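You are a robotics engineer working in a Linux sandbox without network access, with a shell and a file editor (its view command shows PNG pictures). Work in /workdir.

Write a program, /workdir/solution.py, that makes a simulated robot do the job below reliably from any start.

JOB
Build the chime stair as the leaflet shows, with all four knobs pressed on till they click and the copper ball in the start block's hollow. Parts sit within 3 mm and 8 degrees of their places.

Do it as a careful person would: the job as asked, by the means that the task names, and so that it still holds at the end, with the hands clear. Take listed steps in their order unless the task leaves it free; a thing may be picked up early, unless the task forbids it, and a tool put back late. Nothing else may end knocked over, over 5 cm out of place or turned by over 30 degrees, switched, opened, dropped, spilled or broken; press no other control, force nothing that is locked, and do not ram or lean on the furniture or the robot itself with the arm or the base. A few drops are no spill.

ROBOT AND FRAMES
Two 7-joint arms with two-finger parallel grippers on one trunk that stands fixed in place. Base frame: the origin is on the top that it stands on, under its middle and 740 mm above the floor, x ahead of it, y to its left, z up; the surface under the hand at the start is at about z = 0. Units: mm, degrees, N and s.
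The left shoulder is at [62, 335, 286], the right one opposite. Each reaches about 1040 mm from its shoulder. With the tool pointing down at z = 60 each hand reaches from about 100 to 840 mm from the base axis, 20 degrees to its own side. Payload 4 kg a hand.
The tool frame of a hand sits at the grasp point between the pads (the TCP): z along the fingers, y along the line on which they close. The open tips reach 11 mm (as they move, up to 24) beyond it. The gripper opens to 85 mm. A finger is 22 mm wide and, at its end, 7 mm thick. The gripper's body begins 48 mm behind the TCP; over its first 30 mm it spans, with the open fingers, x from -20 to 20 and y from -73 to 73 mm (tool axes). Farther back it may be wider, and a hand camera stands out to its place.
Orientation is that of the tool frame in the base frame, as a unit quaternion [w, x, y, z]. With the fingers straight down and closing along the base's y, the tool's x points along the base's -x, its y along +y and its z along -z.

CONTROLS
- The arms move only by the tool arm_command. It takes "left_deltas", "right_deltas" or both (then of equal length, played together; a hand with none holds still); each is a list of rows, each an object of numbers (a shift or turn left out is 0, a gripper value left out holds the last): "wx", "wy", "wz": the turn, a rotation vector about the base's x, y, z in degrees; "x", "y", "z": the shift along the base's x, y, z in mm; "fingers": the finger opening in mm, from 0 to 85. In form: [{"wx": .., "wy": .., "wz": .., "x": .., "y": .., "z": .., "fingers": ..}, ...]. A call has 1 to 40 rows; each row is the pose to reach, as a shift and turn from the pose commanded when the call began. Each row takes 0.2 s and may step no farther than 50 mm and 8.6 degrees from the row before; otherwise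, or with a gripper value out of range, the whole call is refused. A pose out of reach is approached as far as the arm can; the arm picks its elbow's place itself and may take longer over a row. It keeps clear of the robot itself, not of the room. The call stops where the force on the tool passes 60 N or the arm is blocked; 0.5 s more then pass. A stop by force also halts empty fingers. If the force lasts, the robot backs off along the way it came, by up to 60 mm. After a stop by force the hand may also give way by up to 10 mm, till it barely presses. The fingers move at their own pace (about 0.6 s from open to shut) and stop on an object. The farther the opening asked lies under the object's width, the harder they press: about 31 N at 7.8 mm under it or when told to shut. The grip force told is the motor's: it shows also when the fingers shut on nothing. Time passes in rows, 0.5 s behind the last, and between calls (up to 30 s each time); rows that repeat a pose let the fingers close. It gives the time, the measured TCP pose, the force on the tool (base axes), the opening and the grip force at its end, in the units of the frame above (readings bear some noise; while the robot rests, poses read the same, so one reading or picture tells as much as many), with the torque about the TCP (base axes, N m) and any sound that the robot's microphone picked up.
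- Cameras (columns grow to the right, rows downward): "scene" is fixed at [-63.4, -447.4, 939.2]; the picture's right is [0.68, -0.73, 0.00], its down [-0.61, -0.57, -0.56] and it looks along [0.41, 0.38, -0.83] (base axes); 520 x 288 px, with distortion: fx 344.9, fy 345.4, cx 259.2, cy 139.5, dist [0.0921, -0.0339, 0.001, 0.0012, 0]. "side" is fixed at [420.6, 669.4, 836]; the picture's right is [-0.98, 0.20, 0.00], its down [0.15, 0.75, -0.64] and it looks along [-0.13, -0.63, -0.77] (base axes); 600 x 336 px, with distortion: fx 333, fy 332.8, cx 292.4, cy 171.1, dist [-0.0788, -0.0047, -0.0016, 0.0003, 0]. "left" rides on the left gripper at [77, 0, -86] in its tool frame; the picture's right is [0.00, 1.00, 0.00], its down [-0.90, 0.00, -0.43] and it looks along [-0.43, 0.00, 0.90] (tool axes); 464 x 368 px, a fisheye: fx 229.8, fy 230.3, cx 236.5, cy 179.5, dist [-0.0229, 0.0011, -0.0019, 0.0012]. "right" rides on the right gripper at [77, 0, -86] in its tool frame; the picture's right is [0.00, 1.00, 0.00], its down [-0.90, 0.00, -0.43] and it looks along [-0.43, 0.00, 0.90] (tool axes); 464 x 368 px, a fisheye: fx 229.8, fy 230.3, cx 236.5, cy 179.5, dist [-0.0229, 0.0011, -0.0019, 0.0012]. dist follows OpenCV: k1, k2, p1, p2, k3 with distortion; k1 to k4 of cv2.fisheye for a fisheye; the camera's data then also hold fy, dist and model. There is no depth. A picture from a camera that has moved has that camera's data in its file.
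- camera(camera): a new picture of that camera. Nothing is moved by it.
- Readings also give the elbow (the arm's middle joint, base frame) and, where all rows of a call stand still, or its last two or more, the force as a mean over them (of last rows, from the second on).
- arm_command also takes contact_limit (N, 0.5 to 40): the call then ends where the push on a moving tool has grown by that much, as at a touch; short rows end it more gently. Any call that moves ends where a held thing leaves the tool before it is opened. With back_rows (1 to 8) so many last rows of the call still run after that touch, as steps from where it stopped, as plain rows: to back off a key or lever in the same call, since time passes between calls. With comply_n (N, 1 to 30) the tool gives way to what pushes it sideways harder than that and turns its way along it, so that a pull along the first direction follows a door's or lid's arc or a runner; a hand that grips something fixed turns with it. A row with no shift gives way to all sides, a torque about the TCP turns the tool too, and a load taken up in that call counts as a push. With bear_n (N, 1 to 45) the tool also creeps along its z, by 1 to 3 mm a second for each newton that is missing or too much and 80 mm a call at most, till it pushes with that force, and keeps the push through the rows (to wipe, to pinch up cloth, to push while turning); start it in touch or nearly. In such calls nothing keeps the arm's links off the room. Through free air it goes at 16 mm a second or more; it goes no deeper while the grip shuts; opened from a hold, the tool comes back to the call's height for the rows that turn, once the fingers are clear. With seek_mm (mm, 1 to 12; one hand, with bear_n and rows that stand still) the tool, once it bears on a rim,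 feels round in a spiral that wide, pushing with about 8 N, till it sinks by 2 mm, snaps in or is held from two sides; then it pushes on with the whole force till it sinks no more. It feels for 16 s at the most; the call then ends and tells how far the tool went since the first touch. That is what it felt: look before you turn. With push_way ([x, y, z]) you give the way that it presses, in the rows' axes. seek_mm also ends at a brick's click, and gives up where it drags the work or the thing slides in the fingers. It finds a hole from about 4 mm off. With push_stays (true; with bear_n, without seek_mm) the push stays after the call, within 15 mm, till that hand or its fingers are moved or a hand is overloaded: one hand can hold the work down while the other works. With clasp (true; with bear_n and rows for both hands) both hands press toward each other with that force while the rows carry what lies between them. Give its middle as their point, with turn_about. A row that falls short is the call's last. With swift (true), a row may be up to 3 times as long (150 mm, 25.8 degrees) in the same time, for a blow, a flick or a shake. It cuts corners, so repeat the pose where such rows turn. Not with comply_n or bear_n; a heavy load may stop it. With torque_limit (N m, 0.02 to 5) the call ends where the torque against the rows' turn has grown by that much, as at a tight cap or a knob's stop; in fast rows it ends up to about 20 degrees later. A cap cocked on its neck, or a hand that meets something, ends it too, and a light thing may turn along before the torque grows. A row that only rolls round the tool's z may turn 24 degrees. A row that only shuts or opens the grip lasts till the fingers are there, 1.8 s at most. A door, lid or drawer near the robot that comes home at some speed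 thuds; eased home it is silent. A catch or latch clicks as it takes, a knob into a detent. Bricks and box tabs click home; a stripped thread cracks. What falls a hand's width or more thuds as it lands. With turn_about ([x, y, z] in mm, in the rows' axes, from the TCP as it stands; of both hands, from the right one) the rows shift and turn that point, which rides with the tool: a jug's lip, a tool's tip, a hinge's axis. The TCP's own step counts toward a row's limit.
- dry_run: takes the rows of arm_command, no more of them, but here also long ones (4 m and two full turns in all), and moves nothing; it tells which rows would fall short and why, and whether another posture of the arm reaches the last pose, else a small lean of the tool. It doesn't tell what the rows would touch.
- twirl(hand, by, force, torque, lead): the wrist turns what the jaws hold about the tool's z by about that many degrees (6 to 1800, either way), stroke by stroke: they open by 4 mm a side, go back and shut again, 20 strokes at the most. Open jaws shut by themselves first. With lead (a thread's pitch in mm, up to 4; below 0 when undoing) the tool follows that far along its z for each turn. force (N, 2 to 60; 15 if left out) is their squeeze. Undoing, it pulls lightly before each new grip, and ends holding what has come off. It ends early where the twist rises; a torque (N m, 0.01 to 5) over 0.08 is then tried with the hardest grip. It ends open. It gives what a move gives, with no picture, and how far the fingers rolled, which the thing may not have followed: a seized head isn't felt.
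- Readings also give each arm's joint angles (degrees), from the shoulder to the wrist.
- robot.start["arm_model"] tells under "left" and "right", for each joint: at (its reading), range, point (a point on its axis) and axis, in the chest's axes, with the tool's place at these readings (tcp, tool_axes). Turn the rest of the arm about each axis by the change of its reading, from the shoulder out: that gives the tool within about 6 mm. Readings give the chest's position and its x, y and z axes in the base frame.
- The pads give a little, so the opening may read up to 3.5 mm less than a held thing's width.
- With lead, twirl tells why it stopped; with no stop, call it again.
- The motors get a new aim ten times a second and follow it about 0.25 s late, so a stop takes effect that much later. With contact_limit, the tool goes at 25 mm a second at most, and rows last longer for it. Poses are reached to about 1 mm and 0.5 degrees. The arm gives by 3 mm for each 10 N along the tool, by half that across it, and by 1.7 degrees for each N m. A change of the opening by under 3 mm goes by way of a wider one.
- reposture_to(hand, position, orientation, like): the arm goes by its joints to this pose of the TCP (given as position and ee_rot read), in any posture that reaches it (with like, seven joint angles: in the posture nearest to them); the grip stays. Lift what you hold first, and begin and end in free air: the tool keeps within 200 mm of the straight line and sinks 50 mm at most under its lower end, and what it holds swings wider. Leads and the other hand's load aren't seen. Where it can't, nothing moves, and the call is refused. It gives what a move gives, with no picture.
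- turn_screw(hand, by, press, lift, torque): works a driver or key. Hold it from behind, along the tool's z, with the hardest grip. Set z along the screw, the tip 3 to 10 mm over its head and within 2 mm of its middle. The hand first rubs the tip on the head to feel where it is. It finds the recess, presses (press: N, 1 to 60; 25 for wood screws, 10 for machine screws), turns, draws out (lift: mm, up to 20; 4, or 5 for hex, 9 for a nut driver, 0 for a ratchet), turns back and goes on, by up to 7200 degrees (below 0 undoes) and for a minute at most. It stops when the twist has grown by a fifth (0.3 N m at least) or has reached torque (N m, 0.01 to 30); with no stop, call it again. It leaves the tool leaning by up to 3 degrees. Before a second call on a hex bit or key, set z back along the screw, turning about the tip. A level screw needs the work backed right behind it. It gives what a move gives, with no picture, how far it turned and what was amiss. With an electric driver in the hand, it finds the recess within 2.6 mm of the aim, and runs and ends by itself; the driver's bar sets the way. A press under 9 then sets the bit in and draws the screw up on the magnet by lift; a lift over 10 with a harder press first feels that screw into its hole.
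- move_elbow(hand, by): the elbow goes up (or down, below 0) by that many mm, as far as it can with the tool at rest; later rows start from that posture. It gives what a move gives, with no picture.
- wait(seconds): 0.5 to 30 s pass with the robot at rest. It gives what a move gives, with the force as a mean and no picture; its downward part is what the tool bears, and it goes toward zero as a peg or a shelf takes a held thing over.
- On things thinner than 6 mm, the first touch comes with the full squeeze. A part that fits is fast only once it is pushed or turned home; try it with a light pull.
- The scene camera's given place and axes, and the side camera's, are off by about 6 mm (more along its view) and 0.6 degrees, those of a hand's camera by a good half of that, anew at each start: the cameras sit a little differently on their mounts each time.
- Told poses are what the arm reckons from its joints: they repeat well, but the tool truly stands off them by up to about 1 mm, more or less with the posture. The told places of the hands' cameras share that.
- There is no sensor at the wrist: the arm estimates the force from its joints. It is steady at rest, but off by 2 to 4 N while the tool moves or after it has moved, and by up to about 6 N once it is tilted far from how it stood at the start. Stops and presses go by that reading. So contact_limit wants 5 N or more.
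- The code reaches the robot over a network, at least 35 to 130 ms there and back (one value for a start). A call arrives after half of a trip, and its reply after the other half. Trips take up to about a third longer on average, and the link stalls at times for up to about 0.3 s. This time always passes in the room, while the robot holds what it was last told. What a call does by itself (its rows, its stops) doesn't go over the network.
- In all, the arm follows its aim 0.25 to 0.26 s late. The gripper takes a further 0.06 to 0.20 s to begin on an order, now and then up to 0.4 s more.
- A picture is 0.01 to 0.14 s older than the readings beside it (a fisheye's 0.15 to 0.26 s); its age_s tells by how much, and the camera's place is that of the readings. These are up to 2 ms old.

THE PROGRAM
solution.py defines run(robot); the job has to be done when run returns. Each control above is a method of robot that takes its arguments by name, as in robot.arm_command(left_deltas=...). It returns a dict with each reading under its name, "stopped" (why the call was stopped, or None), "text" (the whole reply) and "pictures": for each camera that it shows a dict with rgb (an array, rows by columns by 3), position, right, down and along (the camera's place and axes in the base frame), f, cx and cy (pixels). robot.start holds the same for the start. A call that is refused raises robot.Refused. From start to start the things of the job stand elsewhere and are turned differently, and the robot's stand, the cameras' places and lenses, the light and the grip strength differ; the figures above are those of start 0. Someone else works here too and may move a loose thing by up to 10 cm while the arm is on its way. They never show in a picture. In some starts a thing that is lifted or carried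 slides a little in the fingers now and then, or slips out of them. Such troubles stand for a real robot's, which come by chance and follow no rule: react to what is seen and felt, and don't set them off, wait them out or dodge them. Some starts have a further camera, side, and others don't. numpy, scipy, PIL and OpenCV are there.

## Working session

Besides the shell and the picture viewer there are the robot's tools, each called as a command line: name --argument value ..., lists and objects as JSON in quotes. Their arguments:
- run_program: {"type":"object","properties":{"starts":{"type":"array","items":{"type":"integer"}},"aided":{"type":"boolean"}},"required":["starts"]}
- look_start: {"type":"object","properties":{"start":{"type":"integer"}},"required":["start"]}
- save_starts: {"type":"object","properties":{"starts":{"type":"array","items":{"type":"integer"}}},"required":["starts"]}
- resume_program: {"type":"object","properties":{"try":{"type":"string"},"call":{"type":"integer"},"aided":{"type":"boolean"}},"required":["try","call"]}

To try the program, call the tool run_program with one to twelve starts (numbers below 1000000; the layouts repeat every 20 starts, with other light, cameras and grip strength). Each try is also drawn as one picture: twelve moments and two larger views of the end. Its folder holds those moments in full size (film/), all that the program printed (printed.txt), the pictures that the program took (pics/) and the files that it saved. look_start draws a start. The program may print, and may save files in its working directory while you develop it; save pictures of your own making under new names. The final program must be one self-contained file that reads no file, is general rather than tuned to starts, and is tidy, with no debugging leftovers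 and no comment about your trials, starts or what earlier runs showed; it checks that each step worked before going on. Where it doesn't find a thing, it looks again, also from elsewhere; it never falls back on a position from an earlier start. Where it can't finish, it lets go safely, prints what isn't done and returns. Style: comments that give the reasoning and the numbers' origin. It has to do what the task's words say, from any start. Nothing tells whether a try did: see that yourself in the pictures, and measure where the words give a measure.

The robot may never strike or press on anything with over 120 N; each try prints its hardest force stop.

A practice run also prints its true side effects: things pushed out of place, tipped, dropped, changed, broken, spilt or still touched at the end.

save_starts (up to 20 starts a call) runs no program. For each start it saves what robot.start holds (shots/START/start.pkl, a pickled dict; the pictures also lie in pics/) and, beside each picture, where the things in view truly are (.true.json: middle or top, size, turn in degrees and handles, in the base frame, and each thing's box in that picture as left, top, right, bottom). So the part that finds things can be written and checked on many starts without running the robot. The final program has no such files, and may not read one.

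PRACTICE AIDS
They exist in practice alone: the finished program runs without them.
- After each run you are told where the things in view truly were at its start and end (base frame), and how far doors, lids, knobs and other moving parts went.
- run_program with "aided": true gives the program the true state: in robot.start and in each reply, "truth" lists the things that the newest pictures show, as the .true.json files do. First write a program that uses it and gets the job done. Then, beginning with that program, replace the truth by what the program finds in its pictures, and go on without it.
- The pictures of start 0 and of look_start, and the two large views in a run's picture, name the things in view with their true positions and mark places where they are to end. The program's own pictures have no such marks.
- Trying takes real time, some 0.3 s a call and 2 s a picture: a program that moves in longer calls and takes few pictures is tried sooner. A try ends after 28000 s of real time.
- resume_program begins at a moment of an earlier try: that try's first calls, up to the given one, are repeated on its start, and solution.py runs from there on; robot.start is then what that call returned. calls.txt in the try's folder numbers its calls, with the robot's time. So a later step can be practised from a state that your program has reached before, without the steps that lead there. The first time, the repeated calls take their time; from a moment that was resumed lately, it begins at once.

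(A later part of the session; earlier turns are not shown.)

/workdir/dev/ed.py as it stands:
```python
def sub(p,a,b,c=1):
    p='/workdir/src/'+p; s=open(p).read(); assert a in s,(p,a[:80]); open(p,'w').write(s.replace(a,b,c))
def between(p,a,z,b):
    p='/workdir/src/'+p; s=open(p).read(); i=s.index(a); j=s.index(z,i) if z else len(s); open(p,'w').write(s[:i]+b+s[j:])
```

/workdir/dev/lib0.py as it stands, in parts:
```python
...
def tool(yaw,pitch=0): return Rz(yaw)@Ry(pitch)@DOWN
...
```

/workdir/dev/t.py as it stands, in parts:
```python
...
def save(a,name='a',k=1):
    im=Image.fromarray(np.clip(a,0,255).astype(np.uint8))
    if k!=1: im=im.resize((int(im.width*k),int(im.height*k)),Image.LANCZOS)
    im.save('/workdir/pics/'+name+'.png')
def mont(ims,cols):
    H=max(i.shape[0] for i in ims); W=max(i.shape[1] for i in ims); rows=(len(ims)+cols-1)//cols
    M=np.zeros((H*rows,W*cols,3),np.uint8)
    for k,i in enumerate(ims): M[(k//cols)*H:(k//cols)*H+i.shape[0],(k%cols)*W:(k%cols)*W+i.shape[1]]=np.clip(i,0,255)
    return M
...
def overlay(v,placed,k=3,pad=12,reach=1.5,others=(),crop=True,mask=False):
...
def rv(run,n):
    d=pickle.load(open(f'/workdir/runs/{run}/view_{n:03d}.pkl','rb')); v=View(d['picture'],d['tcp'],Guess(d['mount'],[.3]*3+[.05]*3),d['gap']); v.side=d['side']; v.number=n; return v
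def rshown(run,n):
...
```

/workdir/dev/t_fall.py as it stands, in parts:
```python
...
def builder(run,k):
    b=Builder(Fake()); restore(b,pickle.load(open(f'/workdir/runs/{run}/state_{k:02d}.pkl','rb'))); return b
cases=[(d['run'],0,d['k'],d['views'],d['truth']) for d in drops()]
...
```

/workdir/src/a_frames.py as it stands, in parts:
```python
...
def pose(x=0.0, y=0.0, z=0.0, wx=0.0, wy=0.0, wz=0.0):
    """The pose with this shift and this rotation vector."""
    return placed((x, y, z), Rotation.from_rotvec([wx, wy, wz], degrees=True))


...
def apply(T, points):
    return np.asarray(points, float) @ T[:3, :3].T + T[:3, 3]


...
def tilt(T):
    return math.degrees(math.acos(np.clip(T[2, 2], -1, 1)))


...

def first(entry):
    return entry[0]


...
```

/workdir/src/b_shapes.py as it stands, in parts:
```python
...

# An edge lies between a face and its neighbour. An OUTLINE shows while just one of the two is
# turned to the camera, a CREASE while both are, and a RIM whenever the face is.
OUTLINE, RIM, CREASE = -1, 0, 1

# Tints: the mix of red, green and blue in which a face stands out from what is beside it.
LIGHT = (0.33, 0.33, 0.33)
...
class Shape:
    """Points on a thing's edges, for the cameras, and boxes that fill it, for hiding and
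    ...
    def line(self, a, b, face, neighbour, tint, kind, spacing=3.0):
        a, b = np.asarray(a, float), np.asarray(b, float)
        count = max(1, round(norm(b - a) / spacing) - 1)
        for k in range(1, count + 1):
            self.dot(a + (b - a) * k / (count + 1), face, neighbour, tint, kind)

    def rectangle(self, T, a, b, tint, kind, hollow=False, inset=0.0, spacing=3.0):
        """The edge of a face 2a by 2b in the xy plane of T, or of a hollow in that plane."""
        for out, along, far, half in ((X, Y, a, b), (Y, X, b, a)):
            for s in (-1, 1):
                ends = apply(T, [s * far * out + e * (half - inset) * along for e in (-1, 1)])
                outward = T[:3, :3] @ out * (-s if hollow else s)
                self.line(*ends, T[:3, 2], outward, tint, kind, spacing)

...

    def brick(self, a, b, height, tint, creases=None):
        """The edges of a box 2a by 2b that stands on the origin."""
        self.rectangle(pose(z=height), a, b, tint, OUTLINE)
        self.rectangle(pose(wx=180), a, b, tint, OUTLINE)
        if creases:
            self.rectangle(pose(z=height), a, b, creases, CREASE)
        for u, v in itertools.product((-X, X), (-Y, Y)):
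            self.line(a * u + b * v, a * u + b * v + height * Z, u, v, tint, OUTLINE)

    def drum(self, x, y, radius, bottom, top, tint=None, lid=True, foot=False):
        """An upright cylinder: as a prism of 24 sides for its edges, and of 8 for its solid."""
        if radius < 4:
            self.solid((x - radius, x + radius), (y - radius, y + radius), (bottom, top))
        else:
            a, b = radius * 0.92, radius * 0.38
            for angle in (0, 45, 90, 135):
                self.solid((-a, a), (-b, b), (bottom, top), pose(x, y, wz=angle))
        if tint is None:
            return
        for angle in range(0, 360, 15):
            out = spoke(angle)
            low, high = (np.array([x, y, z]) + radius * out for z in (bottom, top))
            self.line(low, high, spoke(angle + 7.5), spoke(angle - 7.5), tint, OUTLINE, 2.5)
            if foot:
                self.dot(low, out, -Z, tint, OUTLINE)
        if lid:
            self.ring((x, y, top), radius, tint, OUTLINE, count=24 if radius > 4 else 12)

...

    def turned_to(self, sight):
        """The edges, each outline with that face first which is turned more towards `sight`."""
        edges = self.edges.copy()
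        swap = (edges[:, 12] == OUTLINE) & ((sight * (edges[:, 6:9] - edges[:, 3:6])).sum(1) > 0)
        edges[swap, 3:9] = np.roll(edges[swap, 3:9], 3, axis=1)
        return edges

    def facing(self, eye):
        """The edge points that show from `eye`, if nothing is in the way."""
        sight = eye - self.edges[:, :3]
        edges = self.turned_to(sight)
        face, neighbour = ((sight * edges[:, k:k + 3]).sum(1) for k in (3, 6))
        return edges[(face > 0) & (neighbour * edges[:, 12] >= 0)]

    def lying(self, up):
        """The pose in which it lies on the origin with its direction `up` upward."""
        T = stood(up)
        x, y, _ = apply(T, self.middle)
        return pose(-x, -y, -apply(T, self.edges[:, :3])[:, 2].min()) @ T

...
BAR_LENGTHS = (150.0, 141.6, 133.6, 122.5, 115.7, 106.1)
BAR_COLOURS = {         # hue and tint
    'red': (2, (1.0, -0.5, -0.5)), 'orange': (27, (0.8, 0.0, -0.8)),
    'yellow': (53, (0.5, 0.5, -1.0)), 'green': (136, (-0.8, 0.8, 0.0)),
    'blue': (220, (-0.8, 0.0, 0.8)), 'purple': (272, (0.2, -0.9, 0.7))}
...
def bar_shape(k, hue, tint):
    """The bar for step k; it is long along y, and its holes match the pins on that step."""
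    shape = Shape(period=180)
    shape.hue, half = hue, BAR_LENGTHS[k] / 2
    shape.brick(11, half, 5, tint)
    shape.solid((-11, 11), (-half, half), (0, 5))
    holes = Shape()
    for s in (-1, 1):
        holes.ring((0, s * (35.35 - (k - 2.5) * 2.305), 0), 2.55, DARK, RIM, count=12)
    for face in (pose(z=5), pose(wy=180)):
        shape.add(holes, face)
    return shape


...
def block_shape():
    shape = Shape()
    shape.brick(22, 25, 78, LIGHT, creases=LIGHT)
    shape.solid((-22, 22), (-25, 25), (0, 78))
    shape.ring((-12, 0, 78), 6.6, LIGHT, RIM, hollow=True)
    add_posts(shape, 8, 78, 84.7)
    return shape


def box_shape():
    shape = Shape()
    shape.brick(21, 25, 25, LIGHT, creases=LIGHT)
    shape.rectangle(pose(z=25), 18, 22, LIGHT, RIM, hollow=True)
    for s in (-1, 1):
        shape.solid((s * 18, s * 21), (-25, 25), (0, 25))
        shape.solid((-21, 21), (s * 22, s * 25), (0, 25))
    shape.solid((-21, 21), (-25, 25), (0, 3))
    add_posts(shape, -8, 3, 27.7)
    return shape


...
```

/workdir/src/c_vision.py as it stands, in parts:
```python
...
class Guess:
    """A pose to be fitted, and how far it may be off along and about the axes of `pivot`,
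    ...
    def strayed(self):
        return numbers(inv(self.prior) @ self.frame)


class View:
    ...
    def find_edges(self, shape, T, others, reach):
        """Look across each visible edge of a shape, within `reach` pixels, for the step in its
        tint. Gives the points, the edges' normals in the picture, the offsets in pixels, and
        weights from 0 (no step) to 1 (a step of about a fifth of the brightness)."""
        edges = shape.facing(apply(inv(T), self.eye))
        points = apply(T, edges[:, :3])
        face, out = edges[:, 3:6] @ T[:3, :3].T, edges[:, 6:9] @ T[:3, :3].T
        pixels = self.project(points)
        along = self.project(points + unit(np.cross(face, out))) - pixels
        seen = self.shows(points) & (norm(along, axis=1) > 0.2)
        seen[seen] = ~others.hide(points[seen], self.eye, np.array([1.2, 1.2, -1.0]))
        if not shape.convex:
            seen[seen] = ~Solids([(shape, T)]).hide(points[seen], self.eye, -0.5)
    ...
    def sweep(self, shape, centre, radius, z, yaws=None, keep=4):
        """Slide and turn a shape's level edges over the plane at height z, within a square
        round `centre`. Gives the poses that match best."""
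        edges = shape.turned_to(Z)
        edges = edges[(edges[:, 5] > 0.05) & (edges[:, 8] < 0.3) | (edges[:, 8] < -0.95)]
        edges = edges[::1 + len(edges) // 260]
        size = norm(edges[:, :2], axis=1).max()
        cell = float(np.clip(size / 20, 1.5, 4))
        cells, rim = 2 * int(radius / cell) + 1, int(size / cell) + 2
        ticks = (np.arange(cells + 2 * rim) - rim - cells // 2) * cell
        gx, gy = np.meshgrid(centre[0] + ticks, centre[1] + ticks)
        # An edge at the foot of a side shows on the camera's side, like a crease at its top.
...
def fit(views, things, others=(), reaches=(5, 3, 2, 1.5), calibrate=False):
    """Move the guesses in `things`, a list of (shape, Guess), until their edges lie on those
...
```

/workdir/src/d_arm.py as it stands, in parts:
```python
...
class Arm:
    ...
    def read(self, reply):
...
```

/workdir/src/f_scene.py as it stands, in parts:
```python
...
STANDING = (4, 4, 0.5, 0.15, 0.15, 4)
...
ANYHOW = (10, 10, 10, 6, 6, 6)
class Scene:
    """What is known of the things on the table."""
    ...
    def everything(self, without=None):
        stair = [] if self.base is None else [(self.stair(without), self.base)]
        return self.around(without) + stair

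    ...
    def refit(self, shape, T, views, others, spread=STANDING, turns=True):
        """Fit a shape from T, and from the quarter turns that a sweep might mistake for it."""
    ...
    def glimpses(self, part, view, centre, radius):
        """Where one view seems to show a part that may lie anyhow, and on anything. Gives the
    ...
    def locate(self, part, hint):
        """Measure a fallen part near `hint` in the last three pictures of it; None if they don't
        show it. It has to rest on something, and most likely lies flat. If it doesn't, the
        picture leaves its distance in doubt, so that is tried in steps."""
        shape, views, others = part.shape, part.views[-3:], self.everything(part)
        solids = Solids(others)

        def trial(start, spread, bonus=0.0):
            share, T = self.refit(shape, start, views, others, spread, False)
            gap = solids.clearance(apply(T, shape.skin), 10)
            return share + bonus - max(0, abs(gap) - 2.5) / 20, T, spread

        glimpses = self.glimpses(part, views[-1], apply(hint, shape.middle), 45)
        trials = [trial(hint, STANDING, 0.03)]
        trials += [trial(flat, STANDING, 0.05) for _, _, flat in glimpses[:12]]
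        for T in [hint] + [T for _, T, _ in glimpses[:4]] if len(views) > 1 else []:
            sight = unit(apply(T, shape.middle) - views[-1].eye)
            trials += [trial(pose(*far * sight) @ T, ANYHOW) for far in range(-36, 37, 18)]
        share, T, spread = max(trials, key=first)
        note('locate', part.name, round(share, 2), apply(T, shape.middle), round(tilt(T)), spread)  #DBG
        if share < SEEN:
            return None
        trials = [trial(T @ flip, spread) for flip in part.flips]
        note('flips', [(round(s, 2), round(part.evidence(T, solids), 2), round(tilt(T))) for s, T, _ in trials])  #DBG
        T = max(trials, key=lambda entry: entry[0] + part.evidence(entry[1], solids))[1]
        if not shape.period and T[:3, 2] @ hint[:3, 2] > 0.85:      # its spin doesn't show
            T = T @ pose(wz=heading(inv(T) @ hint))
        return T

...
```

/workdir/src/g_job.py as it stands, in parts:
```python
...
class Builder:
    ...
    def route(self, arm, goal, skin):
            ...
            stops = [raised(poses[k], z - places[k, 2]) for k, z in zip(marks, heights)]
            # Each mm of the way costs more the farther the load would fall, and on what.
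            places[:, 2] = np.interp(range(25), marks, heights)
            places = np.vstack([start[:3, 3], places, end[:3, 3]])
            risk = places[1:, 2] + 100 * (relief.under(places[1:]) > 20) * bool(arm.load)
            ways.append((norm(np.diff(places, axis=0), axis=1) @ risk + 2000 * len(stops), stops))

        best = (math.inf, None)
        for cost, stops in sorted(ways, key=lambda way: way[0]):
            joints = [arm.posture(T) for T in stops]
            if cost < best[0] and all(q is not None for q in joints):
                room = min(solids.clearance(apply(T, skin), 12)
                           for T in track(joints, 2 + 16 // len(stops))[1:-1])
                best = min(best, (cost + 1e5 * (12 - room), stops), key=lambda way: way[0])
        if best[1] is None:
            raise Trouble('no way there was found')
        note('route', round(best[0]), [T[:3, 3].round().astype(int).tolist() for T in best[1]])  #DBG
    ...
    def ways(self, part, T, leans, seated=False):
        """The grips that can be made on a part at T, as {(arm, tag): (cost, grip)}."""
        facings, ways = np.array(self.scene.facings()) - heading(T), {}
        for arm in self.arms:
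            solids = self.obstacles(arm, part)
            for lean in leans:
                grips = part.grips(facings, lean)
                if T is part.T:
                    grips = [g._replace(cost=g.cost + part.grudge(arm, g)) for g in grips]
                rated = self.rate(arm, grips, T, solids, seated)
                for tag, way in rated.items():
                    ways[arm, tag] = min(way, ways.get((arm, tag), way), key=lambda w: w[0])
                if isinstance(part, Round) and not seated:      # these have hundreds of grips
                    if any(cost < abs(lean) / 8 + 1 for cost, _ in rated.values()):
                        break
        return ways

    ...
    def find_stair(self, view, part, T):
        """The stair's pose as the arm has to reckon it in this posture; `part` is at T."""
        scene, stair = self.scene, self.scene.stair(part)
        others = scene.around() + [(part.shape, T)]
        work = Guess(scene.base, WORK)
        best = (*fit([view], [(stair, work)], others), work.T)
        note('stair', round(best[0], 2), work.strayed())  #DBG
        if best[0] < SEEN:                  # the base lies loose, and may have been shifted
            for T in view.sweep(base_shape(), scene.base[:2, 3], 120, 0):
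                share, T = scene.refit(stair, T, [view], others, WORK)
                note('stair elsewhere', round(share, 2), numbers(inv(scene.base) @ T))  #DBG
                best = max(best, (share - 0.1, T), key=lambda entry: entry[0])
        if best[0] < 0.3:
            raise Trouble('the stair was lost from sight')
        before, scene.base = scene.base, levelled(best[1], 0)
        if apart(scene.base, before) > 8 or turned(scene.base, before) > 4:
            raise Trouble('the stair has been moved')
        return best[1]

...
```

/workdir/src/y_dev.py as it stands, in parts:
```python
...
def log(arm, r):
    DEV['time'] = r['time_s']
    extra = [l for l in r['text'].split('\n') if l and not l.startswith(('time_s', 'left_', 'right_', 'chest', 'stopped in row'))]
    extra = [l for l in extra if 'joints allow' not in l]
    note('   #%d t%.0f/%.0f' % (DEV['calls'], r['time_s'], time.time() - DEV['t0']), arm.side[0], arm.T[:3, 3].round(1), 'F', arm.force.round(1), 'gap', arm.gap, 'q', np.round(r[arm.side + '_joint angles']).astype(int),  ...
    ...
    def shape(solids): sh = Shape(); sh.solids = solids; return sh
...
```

```bash
cd /workdir; sed -i 's/def first(entry)/def by_first(entry)/' src/a_frames.py; sed -i 's/key=first)/key=by_first)/; s/key=lambda entry: entry\[0\])/key=by_first)/; s/key=lambda w: w\[0\])/key=by_first)/; s/key=lambda way: way\[0\])/key=by_first)/' src/f_scene.py src/g_job.py; python3 dev/t_fall.py 0 5 13 8 18 3 v
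```

```text
   #0 t0/0 l [541.1  51.6 316. ] F [0. 0. 0.] gap 85.2 q [ 21  36 -20  55  12  90 143]  
   #0 t0/0 r [ 445.3 -311.8  283.8] F [0. 0. 0.] gap 85.2 q [-49  40 -91  96  41  86 135]  
locate knob 0.8 [ 528.06 -113.39    7.57] 90 (4, 4, 0.5, 0.15, 0.15, 4)
flips [((0.77), (-0.03), 90), ((0.77), (-0.03), 90)]
locate knob 0.86 [ 528.02 -113.3     7.62] 90 (4, 4, 0.5, 0.15, 0.15, 4)
flips [((0.83), (-0.03), 90), ((0.83), (-0.03), 90)]
0 012_start12 knob glimpses [0.72, 0.57, 0.55] -> [ 528. -113.    8.] tilt 90 -> [ 528. -113.    8.] tilt 90 ([528.0, -113.0, 7.0], 90) 2s
   #34 t0/2 l [541.1  51.6 316. ] F [0. 0. 0.] gap 85.2 q [ 21  36 -20  55  12  90 143]  
   #34 t0/2 r [ 445.3 -311.8  283.8] F [0. 0. 0.] gap 85.2 q [-49  40 -91  96  41  86 135]  
locate start block 0.66 [ 559.26 -307.69   22.35] 90 (4, 4, 0.5, 0.15, 0.15, 4)
flips [((0.61), (-0.03), 90), ((0.58), (-0.02), 90), ((0.61), (-0.03), 90), ((0.52), (-0.02), 90), ((0.22), (-0.04), 90), ((0.31), (-0.02), 90)]
3 012_start12 start block glimpses [0.68, 0.57, 0.55] -> [ 555. -281.   22.] tilt 90 ([560.0, -308.0, 22.0], 90) 6s
   #34 t0/8 l [541.1  51.6 316. ] F [0. 0. 0.] gap 85.2 q [ 21  36 -20  55  12  90 143]  
   #34 t0/8 r [ 445.3 -311.8  283.8] F [0. 0. 0.] gap 85.2 q [-49  40 -91  96  41  86 135]  
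locate orange bar 0.89 [620.47 274.78   5.78] 9 (10, 10, 10, 6, 6, 6)
flips [((0.88), (-0.24), 10), ((0.88), (-0.04), 170), ((0.88), (-0.04), 170), ((0.88), (-0.2), 10)]
locate orange bar 0.91 [620.54 274.9    5.74] 170 (4, 4, 0.5, 0.15, 0.15, 4)
flips [((0.88), (-0.04), 170), ((0.88), (-0.39), 10), ((0.88), (-0.38), 10), ((0.88), (-0.04), 170)]
5 012_start14 orange bar glimpses [0.9, 0.9, 0.9] -> [620. 275.   6.] tilt 170 -> [621. 275.   6.] tilt 170 ([621.0, 274.0, 3.0], 180) 2s
   #35 t0/10 l [541.1  51.6 316. ] F [0. 0. 0.] gap 85.2 q [ 21  36 -20  55  12  90 143]  
   #35 t0/10 r [ 445.3 -311.8  283.8] F [0. 0. 0.] gap 85.2 q [-49  40 -91  96  41  86 135]  
locate yellow bar 0.79 [ 633.34 -314.76   14.93] 85 (10, 10, 10, 6, 6, 6)
flips [((0.77), (-0.02), 85), ((0.77), (-0.04), 95), ((0.77), (-0.02), 95), ((0.77), (-0.04), 85)]
locate yellow bar 0.76 [ 632.26 -313.68    8.12] 100 (10, 10, 10, 6, 6, 6)
flips [((0.65), (-0.04), 96), ((0.65), (-0.02), 84), ((0.65), (-0.04), 84), ((0.65), (-0.02), 96)]
8 012_start15 yellow bar glimpses [0.76, 0.74, 0.73] -> [ 632. -315.   15.] tilt 85 -> [ 633. -315.   15.] tilt 84 ([633.0, -315.0, 11.0], 90) 2s
   #34 t0/13 l [541.1  51.6 316. ] F [0. 0. 0.] gap 85.2 q [ 21  36 -20  55  12  90 143]  
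   #34 t0/13 r [ 445.3 -311.8  283.8] F [0. 0. 0.] gap 85.2 q [-49  40 -91  96  41  86 135]  
locate start block 0.77 [ 597.99 -497.93   25.6 ] 90 (4, 4, 0.5, 0.15, 0.15, 4)
flips [((0.71), (-0.04), 90), ((0.69), (-0.04), 90), ((0.61), (-0.02), 90), ((0.7), (-0.02), 90), ((0.4), (-0.02), 90), ((0.43), (-0.03), 90)]
13 012_start17 start block glimpses [0.75, 0.61, 0.6] -> [ 598. -498.   26.] tilt 90 ([579.0, -518.0, 25.0], 90) 6s
   #35 t0/19 l [541.1  51.6 316. ] F [0. 0. 0.] gap 85.2 q [ 21  36 -20  55  12  90 143]  
   #35 t0/19 r [ 445.3 -311.8  283.8] F [0. 0. 0.] gap 85.2 q [-49  40 -91  96  41  86 135]  
locate knob 0.84 [ 257.11 -525.9    10.61] 0 (4, 4, 0.5, 0.15, 0.15, 4)
flips [((0.79), (-0.0), 0), ((0.79), (-0.27), 180)]
locate knob 0.9 [ 257.09 -525.84   10.71] 0 (4, 4, 0.5, 0.15, 0.15, 4)
flips [((0.85), (-0.04), 0), ((0.85), (-0.42), 180)]
18 012_start19 knob glimpses [0.8, 0.7, 0.62] -> [ 257. -526.   11.] tilt 0 -> [ 257. -526.   11.] tilt 0 ([257.0, -526.0, 11.0], 0) 1s
```

```bash
cd /workdir; cat > /tmp/t1.py <<'EOF'
import sys; sys.argv=['x']
exec(open('/workdir/dev/t_fall.py').read().split("if __name__")[0])
ims=[]
for i,want in ((3,(560,-308)),(13,(579,-518)),(19,(486,62)),(20,(260,34))):
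    run,st,k,ns,t=cases[i]; b=builder(run,st); sc=b.scene; p=sc.parts[k]; V=[rv(run,n) for n in ns]; p.T=None; p.views=V
    G=sc.glimpses(p,V[0],V[0].tool[:2,3],240); T=sc.locate(p,G[0][1])
    c=[sc.refit(p.shape,T@f,V,sc.everything(p),STANDING,False) for f in p.flips[:4]]
    print([(round(s,2),apply(T,p.shape.middle).round()) for s,T in c])
    s,T=max([e for e in c if norm(apply(e[1],p.shape.middle)[:2]-want)<8],key=by_first)
    ims+=[overlay(v,[(p.shape,T)],k=-330,others=sc.everything(p)) for v in V]
save(mont(ims,4))
EOF
python3 /tmp/t1.py
```

```text
[(np.float64(0.62), array([ 555., -281.,   22.])), (np.float64(0.51), array([ 559., -308.,   22.])), (np.float64(0.61), array([ 559., -308.,   23.])), (np.float64(0.59), array([ 555., -281.,   22.]))]
[(np.float64(0.71), array([ 598., -498.,   26.])), (np.float64(0.61), array([ 579., -518.,   26.])), (np.float64(0.7), array([ 579., -518.,   26.])), (np.float64(0.71), array([ 598., -498.,   26.]))]
[(np.float64(0.82), array([486.,  62.,  22.])), (np.float64(0.48), array([486.,  35.,  22.])), (np.float64(0.46), array([486.,  35.,  22.])), (np.float64(0.74), array([486.,  62.,  22.]))]
[(np.float64(0.86), array([260.,  34.,  33.])), (np.float64(0.66), array([232.,  31.,  34.])), (np.float64(0.67), array([232.,  31.,  34.])), (np.float64(0.75), array([260.,  35.,  33.]))]
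```

View /workdir/pics/a.png

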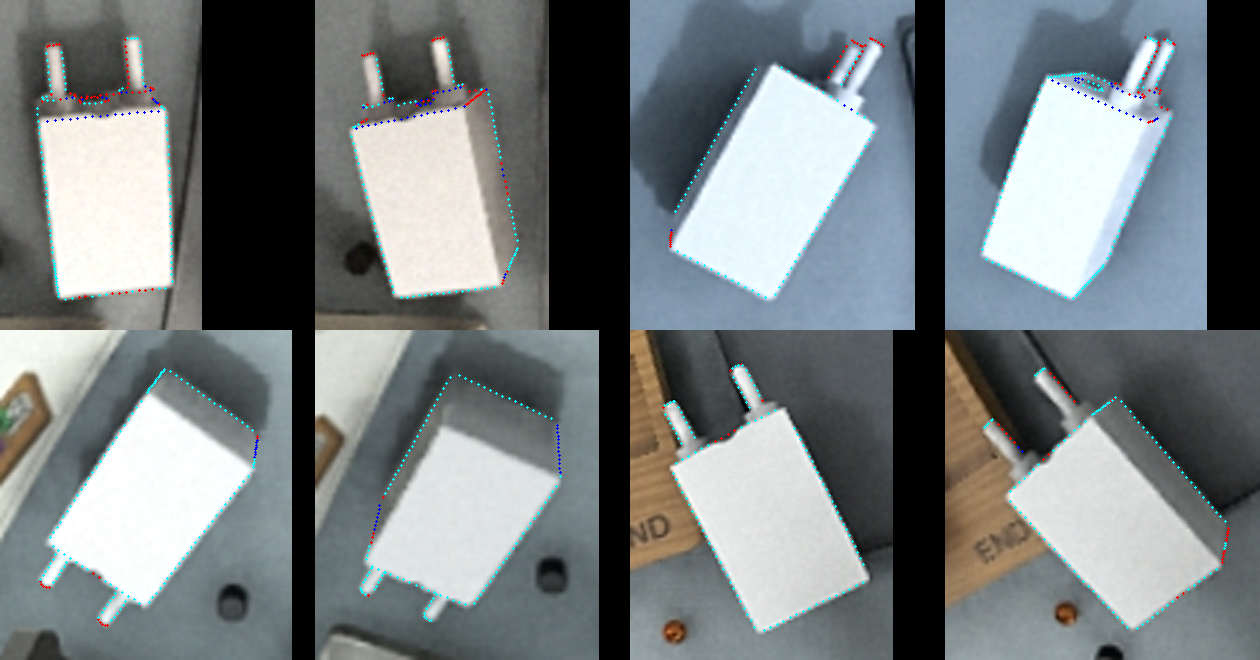

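```bash
cd /workdir; cat > /tmp/e7.py <<'EOF'
exec(open('/workdir/dev/ed.py').read())
sub('b_shapes.py','''# An edge lies between a face and its neighbour. An OUTLINE shows while just one of the two is
# turned to the camera, a CREASE while both are, and a RIM whenever the face is.
''','''# An edge lies between a face and its neighbour. An OUTLINE shows while just one of the two is
# turned to the camera, a CREASE while both are, and a RIM whenever the face is. The light comes
# from above, so the last two need one face that is turned more upward than the other.
''')
between('b_shapes.py','    def brick(','    def drum(','''    def brick(self, a, b, height, tint, kinds):
        """The edges of a box 2a by 2b that stands on the origin."""
        for kind in kinds:
            self.rectangle(pose(z=height), a, b, tint, kind)
            self.rectangle(pose(wx=180), a, b, tint, kind)
            for u, v in itertools.product((-X, X), (-Y, Y)):
                self.line(a * u + b * v, a * u + b * v + height * Z, u, v, tint, kind)

''')
sub('b_shapes.py','shape.brick(11, half, 5, tint)','shape.brick(11, half, 5, tint, [OUTLINE])')
sub('b_shapes.py','shape.brick(22, 25, 78, LIGHT, creases=LIGHT)','shape.brick(22, 25, 78, LIGHT, [OUTLINE, CREASE])')
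sub('b_shapes.py','shape.brick(21, 25, 25, LIGHT, creases=LIGHT)','shape.brick(21, 25, 25, LIGHT, [OUTLINE, CREASE])')
between('b_shapes.py','    def turned_to(','    def lying(','''    def turned_to(self, sight, up):
        """The edges that the light brings out. The face that comes first is, for an outline, the
        one turned more towards `sight`, and for a crease the one turned more upward."""
        edges = self.edges.copy()
        kind, fold = edges[:, 12], edges[:, 3:6] - edges[:, 6:9]
        swap = (kind == OUTLINE) & ((sight * fold).sum(1) < 0) | (kind == CREASE) & (fold @ up < 0)
        edges[swap, 3:9] = np.roll(edges[swap, 3:9], 3, axis=1)
        return edges[(kind == OUTLINE) | (edges[:, 3:6] @ up > 0.3)]

    def facing(self, eye, up):
        """The edge points that show from `eye`, if nothing is in the way."""
        edges = self.turned_to(eye - self.edges[:, :3], up)
        face, neighbour = (((eye - edges[:, :3]) * edges[:, k:k + 3]).sum(1) for k in (3, 6))
        return edges[(face > 0) & (neighbour * edges[:, 12] >= 0)]

''')
sub('b_shapes.py','    def facing(self, eye):\n        """A ball','    def facing(self, eye, up):\n        """A ball')
sub('c_vision.py','shape.facing(apply(inv(T), self.eye))','shape.facing(apply(inv(T), self.eye), T[2, :3])')
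sub('c_vision.py','shape.turned_to(Z)','shape.turned_to(Z, Z)')
EOF
python3 /tmp/e7.py; python3 /tmp/t1.py;  python3 dev/t_fall.py | cut -c1-170
```

```text
[(np.float64(0.78), array([ 559., -308.,   22.])), (np.float64(0.67), array([ 555., -281.,   22.])), (np.float64(0.7), array([ 555., -281.,   22.])), (np.float64(0.69), array([ 559., -308.,   22.]))]
[(np.float64(0.81), array([ 579., -518.,   26.])), (np.float64(0.76), array([ 598., -498.,   26.])), (np.float64(0.75), array([ 598., -498.,   26.])), (np.float64(0.76), array([ 579., -518.,   26.]))]
[(np.float64(0.83), array([486.,  62.,  21.])), (np.float64(0.66), array([486.,  35.,  21.])), (np.float64(0.64), array([486.,  35.,  21.])), (np.float64(0.73), array([486.,  62.,  21.]))]
[(np.float64(0.85), array([260.,  34.,  33.])), (np.float64(0.69), array([232.,  31.,  34.])), (np.float64(0.69), array([232.,  31.,  34.])), (np.float64(0.77), array([260.,  35.,  33.]))]
0 012_start12 knob glimpses [0.72, 0.57, 0.55] -> [ 528. -113.    8.] tilt 90 -> [ 528. -113.    8.] tilt 90 ([528.0, -113.0, 7.0], 90) 2s
1 012_start12 green bar glimpses [0.91, 0.91, 0.85] -> [ 626. -487.    3.] tilt 180 -> [ 626. -487.    3.] tilt 180 ([626.0, -487.0, 3.0], 180) 2s
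2 012_start12 knob glimpses [0.8, 0.8, 0.8] -> [ 431. -577.    7.] tilt 180 -> [ 431. -577.    7.] tilt 180 ([431.0, -577.0, 7.0], 180) 2s
3 012_start12 start block glimpses [0.77, 0.7, 0.66] -> [ 559. -308.   22.] tilt 90 ([560.0, -308.0, 22.0], 90) 6s
4 012_start14 knob glimpses [0.75, 0.6, 0.58] -> [473. -36.   6.] tilt 180 -> [473. -36.   6.] tilt 180 ([473.0, -36.0, 7.0], 180) 2s
5 012_start14 orange bar glimpses [0.9, 0.9, 0.9] -> [620. 275.   6.] tilt 170 -> [621. 275.   6.] tilt 170 ([621.0, 274.0, 3.0], 180) 3s
6 012_start14 knob glimpses [0.78, 0.72, 0.68] -> [473. -37.   4.] tilt 173 -> [473. -36.   6.] tilt 180 ([431.0, 35.0, 7.0], 90) 2s
7 012_start15 knob glimpses [0.8, 0.8, 0.75] -> [ 223. -382.    8.] tilt 178 -> [ 223. -382.    7.] tilt 180 ([303.0, -329.0, 11.0], 0) 2s
8 012_start15 yellow bar glimpses [0.8, 0.76, 0.75] -> [ 633. -315.   15.] tilt 85 -> [ 633. -315.   14.] tilt 84 ([633.0, -315.0, 11.0], 90) 2s
9 012_start15 knob glimpses [0.77, 0.76, 0.75] -> [ 642. -157.    8.] tilt 90 -> [ 642. -157.    7.] tilt 90 ([642.0, -158.0, 7.0], 90) 2s
10 012_start15 start block glimpses [0.72, 0.69, 0.66] -> [ 234. -426.   52.] tilt 0 ([234.0, -425.0, 53.0], 0) 7s
11 012_start17 knob glimpses [0.57, 0.57, 0.55] -> [509. 251.   8.] tilt 93 -> [509. 250.   8.] tilt 93 ([509.0, 252.0, 7.0], 90) 2s
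12 012_start17 knob glimpses [0.78, 0.77, 0.76] -> [ 486. -602.    8.] tilt 90 -> [ 486. -602.    8.] tilt 90 ([486.0, -602.0, 7.0], 90) 2s
13 012_start17 start block glimpses [0.82, 0.67, 0.67] -> [ 579. -518.   26.] tilt 90 ([579.0, -518.0, 25.0], 90) 7s
14 012_start18 knob glimpses [0.75, 0.73, 0.72] -> [ 382. -104.    6.] tilt 0 -> [ 382. -104.    7.] tilt 0 ([381.0, -105.0, 7.0], 0) 2s
15 012_start18 purple bar glimpses [0.91, 0.91, 0.9] -> [576. 338.   5.] tilt 172 -> [576. 338.   5.] tilt 172 ([575.0, 338.0, 3.0], 0) 3s
16 012_start18 knob glimpses [0.56, 0.55, 0.5] -> [310. -43.   7.] tilt 0 -> [310. -43.   7.] tilt 0 ([309.0, -45.0, 7.0], 0) 2s
17 012_start19 knob glimpses [0.78, 0.78, 0.72] -> [485. -44.   8.] tilt 90 -> [485. -44.   8.] tilt 90 ([484.0, -45.0, 7.0], 90) 2s
18 012_start19 knob glimpses [0.8, 0.7, 0.62] -> [ 257. -526.   11.] tilt 0 -> [ 257. -526.   11.] tilt 0 ([257.0, -526.0, 11.0], 0) 2s
19 011_start23 start block glimpses [0.78, 0.77, 0.76] -> [486.  62.  21.] tilt 90 None 7s
20 011_start30 start block glimpses [0.88, 0.88, 0.87] -> [260.  34.  33.] tilt 92 None 7s
21 011_start25 fence glimpses [0.86, 0.81, 0.8] -> [ 402. -206.   14.] tilt 18 None 3s
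22 011_start28 purple bar glimpses [0.87, 0.72, 0.66] -> [227. 382.  23.] tilt 88 None 2s
23 011_start23 orange bar glimpses [0.3, 0.3, 0.23] LOST None 2s
```

```bash
cd /workdir; grep -n -A12 "^def bar_shape" dev/src_v2/b_shapes.py; grep -n -A14 "def brick" dev/src_v2/b_shapes.py; cat > /tmp/t2.py <<'EOF'
import sys; sys.argv=['x']
exec(open('/workdir/dev/t_fall.py').read().split("if __name__")[0])
def variant(p,kind):
    half=BAR_LENGTHS[p.step]/2; tint=list(BAR_COLOURS.values())[p.step][1]
    s=Shape(period=180); s.hue=p.shape.hue; s.solids=p.shape.solids; s.edges=p.shape.edges[p.shape.edges[:,12]==RIM]
    if kind=='outline': return p.shape
    if kind=='both': s.brick(11,half,5,tint,[OUTLINE,CREASE])
    if kind=='rim':
        for T,a in ((pose(z=5),11),(pose(wy=180),11),(pose(11,0,2.5,wy=90),2.5),(pose(-11,0,2.5,wy=-90),2.5)): s.rectangle(T,a,half,tint,RIM)
    return s
for i in (1,5,8,15,22):
    run,st,k,ns,t=cases[i]; b=builder(run,st); sc=b.scene; p=sc.parts[k]; V=[rv(run,n) for n in ns]; p.last_seen=p.T; p.T=None; p.views=V
    G=sc.glimpses(p,V[0],V[0].tool[:2,3],240); T=sc.locate(p,G[0][1]); print(i,t and t['centre'])
    for kind in ('outline','both','rim'):
        sh=variant(p,kind); s,U=sc.refit(sh,T,V,sc.everything(p),ANYHOW,False); s,U=sc.refit(sh,U,V,sc.everything(p),ANYHOW,False); print('  ',kind,round(s,2),apply(U,p.shape.middle).round(1),round(tilt(U),1))
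# nominal: sight and line_up
import re
for run in ('011_start20','011_start27'):
  k=None
  for l in open(f'/workdir/runs/{run}/log.txt'):
    if l.startswith('====='): k=int(l.split()[1])
    if l.strip().startswith('view'): n=int(l.split()[1])
    if k in (2,4,7) and l.startswith(('sight','line_up','inspect')):
        P,O=rshown(run,n); T=P[-1][1]; p=Scene().parts[k]; v=rv(run,n); out=f'{run} {k} {l.split()[0]}'
        for kind in ('outline','both','rim'):
            g=Guess(T,(2,2,.5,.15,.15,2)); s,=fit([v],[(variant(p,kind),g)],O+P[:-1]); out+=' | %.2f %s'%(s,g.strayed()[[0,1,2,5]].round(2))
        print(out)
EOF
python3 /tmp/t2.py
```

```text
188:def bar_shape(k, hue, tint):
189-    """The bar for step k; it is long along y, and its holes match the pins on that step."""
190-    shape = Shape(period=180)
191-    shape.hue, half = hue, BAR_LENGTHS[k] / 2
192-    shape.brick(11, half, 5, tint)
193-    shape.solid((-11, 11), (-half, half), (0, 5))
194-    for s in (-1, 1):
195-        shape.ring((0, s * (35.35 - (k - 2.5) * 2.305), 5), 2.55, DARK, RIM, count=12)
196-    return shape
197-
198-
199-def add_posts(shape, x, foot, collar):
200-    """Two posts, each with a collar on which a fence's eye rests."""
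52:    def brick(self, a, b, height, tint, creases=None):
53-        """A box 2a by 2b that stands on the origin."""
54-        self.rectangle(pose(z=height), a, b, tint, OUTLINE)
55-        if creases:
56-            self.rectangle(pose(z=height), a, b, creases, CREASE)
57-        for angle, far, half in ((0, a, b), (90, b, a), (180, a, b), (270, b, a)):
58-            side = pose(wz=angle) @ pose(far, 0, height / 2, wy=90)
59-            self.rectangle(side, height / 2, half, tint, OUTLINE)
60-
61-    def drum(self, x, y, radius, bottom, top, tint=None, lid=True, foot=False):
62-        """An upright cylinder: as a prism of 24 sides for its edges, and of 8 for its solid."""
63-        if radius < 4:
64-            self.solid((x - radius, x + radius), (y - radius, y + radius), (bottom, top))
65-        else:
66-            a, b = radius * 0.92, radius * 0.38
1 [626.0, -487.0, 3.0]
   outline 0.95 [ 626.4 -486.7    2.7] 1.0
   both 0.96 [ 626.5 -486.7    2.3] 0.7
   rim 0.96 [ 626.5 -486.6    1.8] 0.7
5 [621.0, 274.0, 3.0]
   outline 0.91 [620.6 274.8   5.2] 8.8
   both 0.88 [620.8 274.7   3.7] 7.9
   rim 0.96 [620.7 274.9   3.2] 1.6
8 [633.0, -315.0, 11.0]
   outline 0.79 [ 632.9 -315.    14.5] 84.2
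   both 0.91 [ 633.8 -314.4    6.2] 89.1
   rim 0.94 [ 634.7 -315.6    6.3] 96.9
15 [575.0, 338.0, 3.0]
   outline 0.93 [575.8 338.2   4.4] 7.9
   both 0.91 [575.7 338.4   4.6] 9.8
   rim 0.94 [575.6 338.4   3.3] 0.6
22 None
   outline 0.91 [226.6 381.7  22.5] 88.3
   both 0.92 [226.7 381.7  23. ] 87.7
   rim 0.9 [226.6 381.4  23.8] 85.5
011_start20 2 sight | 0.84 [-0.   -0.03 -0.06 -0.  ] | 0.83 [-0.   -0.21 -0.13  0.  ] | 0.87 [-0.   -0.1  -0.09 -0.  ]
011_start20 2 sight | 0.89 [-0.   -0.04 -0.05  0.  ] | 0.87 [-0.   -0.06 -0.06 -0.  ] | 0.87 [ 0.   -0.07 -0.06  0.01]
011_start20 2 line_up | 0.79 [0.01 0.12 0.05 0.02] | 0.77 [0.01 0.1  0.05 0.02] | 0.77 [0.01 0.01 0.01 0.02]
011_start20 2 line_up | 0.81 [-0.   -0.07 -0.07  0.  ] | 0.77 [-0.   -0.02 -0.05  0.  ] | 0.76 [-0.   -0.   -0.02  0.  ]
011_start20 2 inspect | 0.86 [-0.   -0.13 -0.27 -0.  ] | 0.78 [ 0.    1.25 -0.06 -0.  ] | 0.85 [ 0.    1.29 -0.04 -0.  ]
011_start20 4 sight | 0.85 [ 0.   -0.06 -0.12  0.  ] | 0.84 [ 0.   -0.28 -0.24 -0.01] | 0.89 [-0.   -0.15 -0.17 -0.  ]
011_start20 4 sight | 0.90 [-0.   -0.16 -0.24  0.01] | 0.88 [ 0.   -0.12 -0.21  0.01] | 0.89 [ 0.   -0.05 -0.17  0.01]
011_start20 4 line_up | 0.71 [ 0.01  0.05 -0.01  0.02] | 0.70 [ 0.01 -0.15 -0.1   0.02] | 0.71 [-0.   -0.27 -0.16  0.03]
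011_start20 4 line_up | 0.80 [-0.   -0.01 -0.01 -0.  ] | 0.79 [-0.   -0.04 -0.02 -0.  ] | 0.80 [-0.   -0.09 -0.04 -0.  ]
011_start20 4 inspect | 0.89 [-0.   -0.13 -0.31 -0.  ] | 0.82 [-0.    0.16 -0.23 -0.  ] | 0.86 [-0.    1.1   0.02 -0.  ]
011_start20 7 sight | 0.91 [-0.01 -0.04 -0.13 -0.01] | 0.90 [-0.01 -0.04 -0.13 -0.01] | 0.90 [-0.01 -0.04 -0.13 -0.01]
011_start20 7 sight | 0.91 [ 0.   -0.05 -0.15 -0.  ] | 0.90 [ 0.   -0.05 -0.15 -0.  ] | 0.90 [ 0.   -0.05 -0.15 -0.  ]
011_start20 7 line_up | 0.72 [ 0.   -0.   -0.02  0.  ] | 0.71 [ 0.   -0.   -0.02  0.  ] | 0.71 [ 0.   -0.   -0.02  0.  ]
011_start20 7 line_up | 0.78 [-0.    0.    0.01 -0.01] | 0.77 [-0.    0.    0.01 -0.01] | 0.77 [-0.    0.    0.01 -0.01]
011_start20 7 inspect | 0.88 [ 0.   -0.01 -0.18 -0.  ] | 0.87 [ 0.   -0.01 -0.18 -0.  ] | 0.87 [ 0.   -0.01 -0.18 -0.  ]
011_start27 2 sight | 0.85 [-0.   -0.06 -0.13 -0.  ] | 0.83 [-0.   -0.22 -0.2  -0.  ] | 0.87 [-0.   -0.12 -0.16 -0.01]
011_start27 2 sight | 0.89 [-0.   -0.12 -0.16  0.01] | 0.87 [ 0.   -0.03 -0.11  0.01] | 0.87 [ 0.    0.05 -0.06  0.01]
011_start27 2 line_up | 0.81 [ 0.    0.07  0.06 -0.01] | 0.80 [-0.    0.03  0.05  0.  ] | 0.80 [ 0.01 -0.07 -0.    0.  ]
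011_start27 2 line_up | 0.85 [-0.   -0.09 -0.07  0.01] | 0.82 [-0.   -0.   -0.04  0.  ] | 0.81 [-0.    0.05 -0.    0.02]
011_start27 2 inspect | 0.89 [-0.01 -0.23 -0.36  0.  ] | 0.77 [-0.    0.96 -0.11  0.  ] | 0.84 [-0.    1.45  0.06 -0.02]
011_start27 4 sight | 0.85 [ 0.   -0.03 -0.07  0.  ] | 0.84 [-0.   -0.16 -0.14  0.  ] | 0.89 [-0.   -0.07 -0.09  0.01]
011_start27 4 sight | 0.86 [ 0.   -0.12 -0.14  0.  ] | 0.86 [-0.   -0.02 -0.09 -0.  ] | 0.89 [-0.    0.05 -0.05 -0.  ]
011_start27 4 line_up | 0.75 [ 0.    0.05  0.04 -0.01] | 0.74 [-0.   -0.06 -0.01 -0.01] | 0.74 [-0.01 -0.13 -0.05  0.01]
011_start27 4 line_up | 0.85 [-0.   -0.08 -0.06  0.01] | 0.83 [ 0.   -0.09 -0.07  0.01] | 0.84 [-0.   -0.12 -0.09  0.  ]
011_start27 4 inspect | 0.81 [-0.  -0.3 -0.3 -0. ] | 0.79 [-0.    0.22 -0.1  -0.01] | 0.82 [ 0.    0.38 -0.03 -0.01]
011_start27 7 sight | 0.91 [-0.    0.03 -0.14  0.  ] | 0.90 [-0.    0.01 -0.12 -0.  ] | 0.90 [-0.   -0.03 -0.1  -0.  ]
011_start27 7 sight | 0.90 [-0.01  0.09 -0.28  0.  ] | 0.90 [-0.   -0.03 -0.18 -0.  ] | 0.90 [-0.   -0.1  -0.12 -0.  ]
011_start27 7 line_up | 0.64 [-0.01  0.02 -0.03  0.  ] | 0.65 [ 0.01 -0.07  0.06  0.  ] | 0.61 [ 0.01 -0.23  0.21  0.02]
011_start27 7 line_up | 0.83 [-0.    0.01 -0.02  0.  ] | 0.82 [ 0.   -0.1   0.07 -0.  ] | 0.81 [ 0.   -0.23  0.18  0.  ]
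011_start27 7 inspect | 0.85 [ 0.   -0.08  0.35  0.01] | 0.84 [ 0.   -0.19  0.39  0.01] | 0.83 [ 0.   -0.18  0.39  0.01]
```

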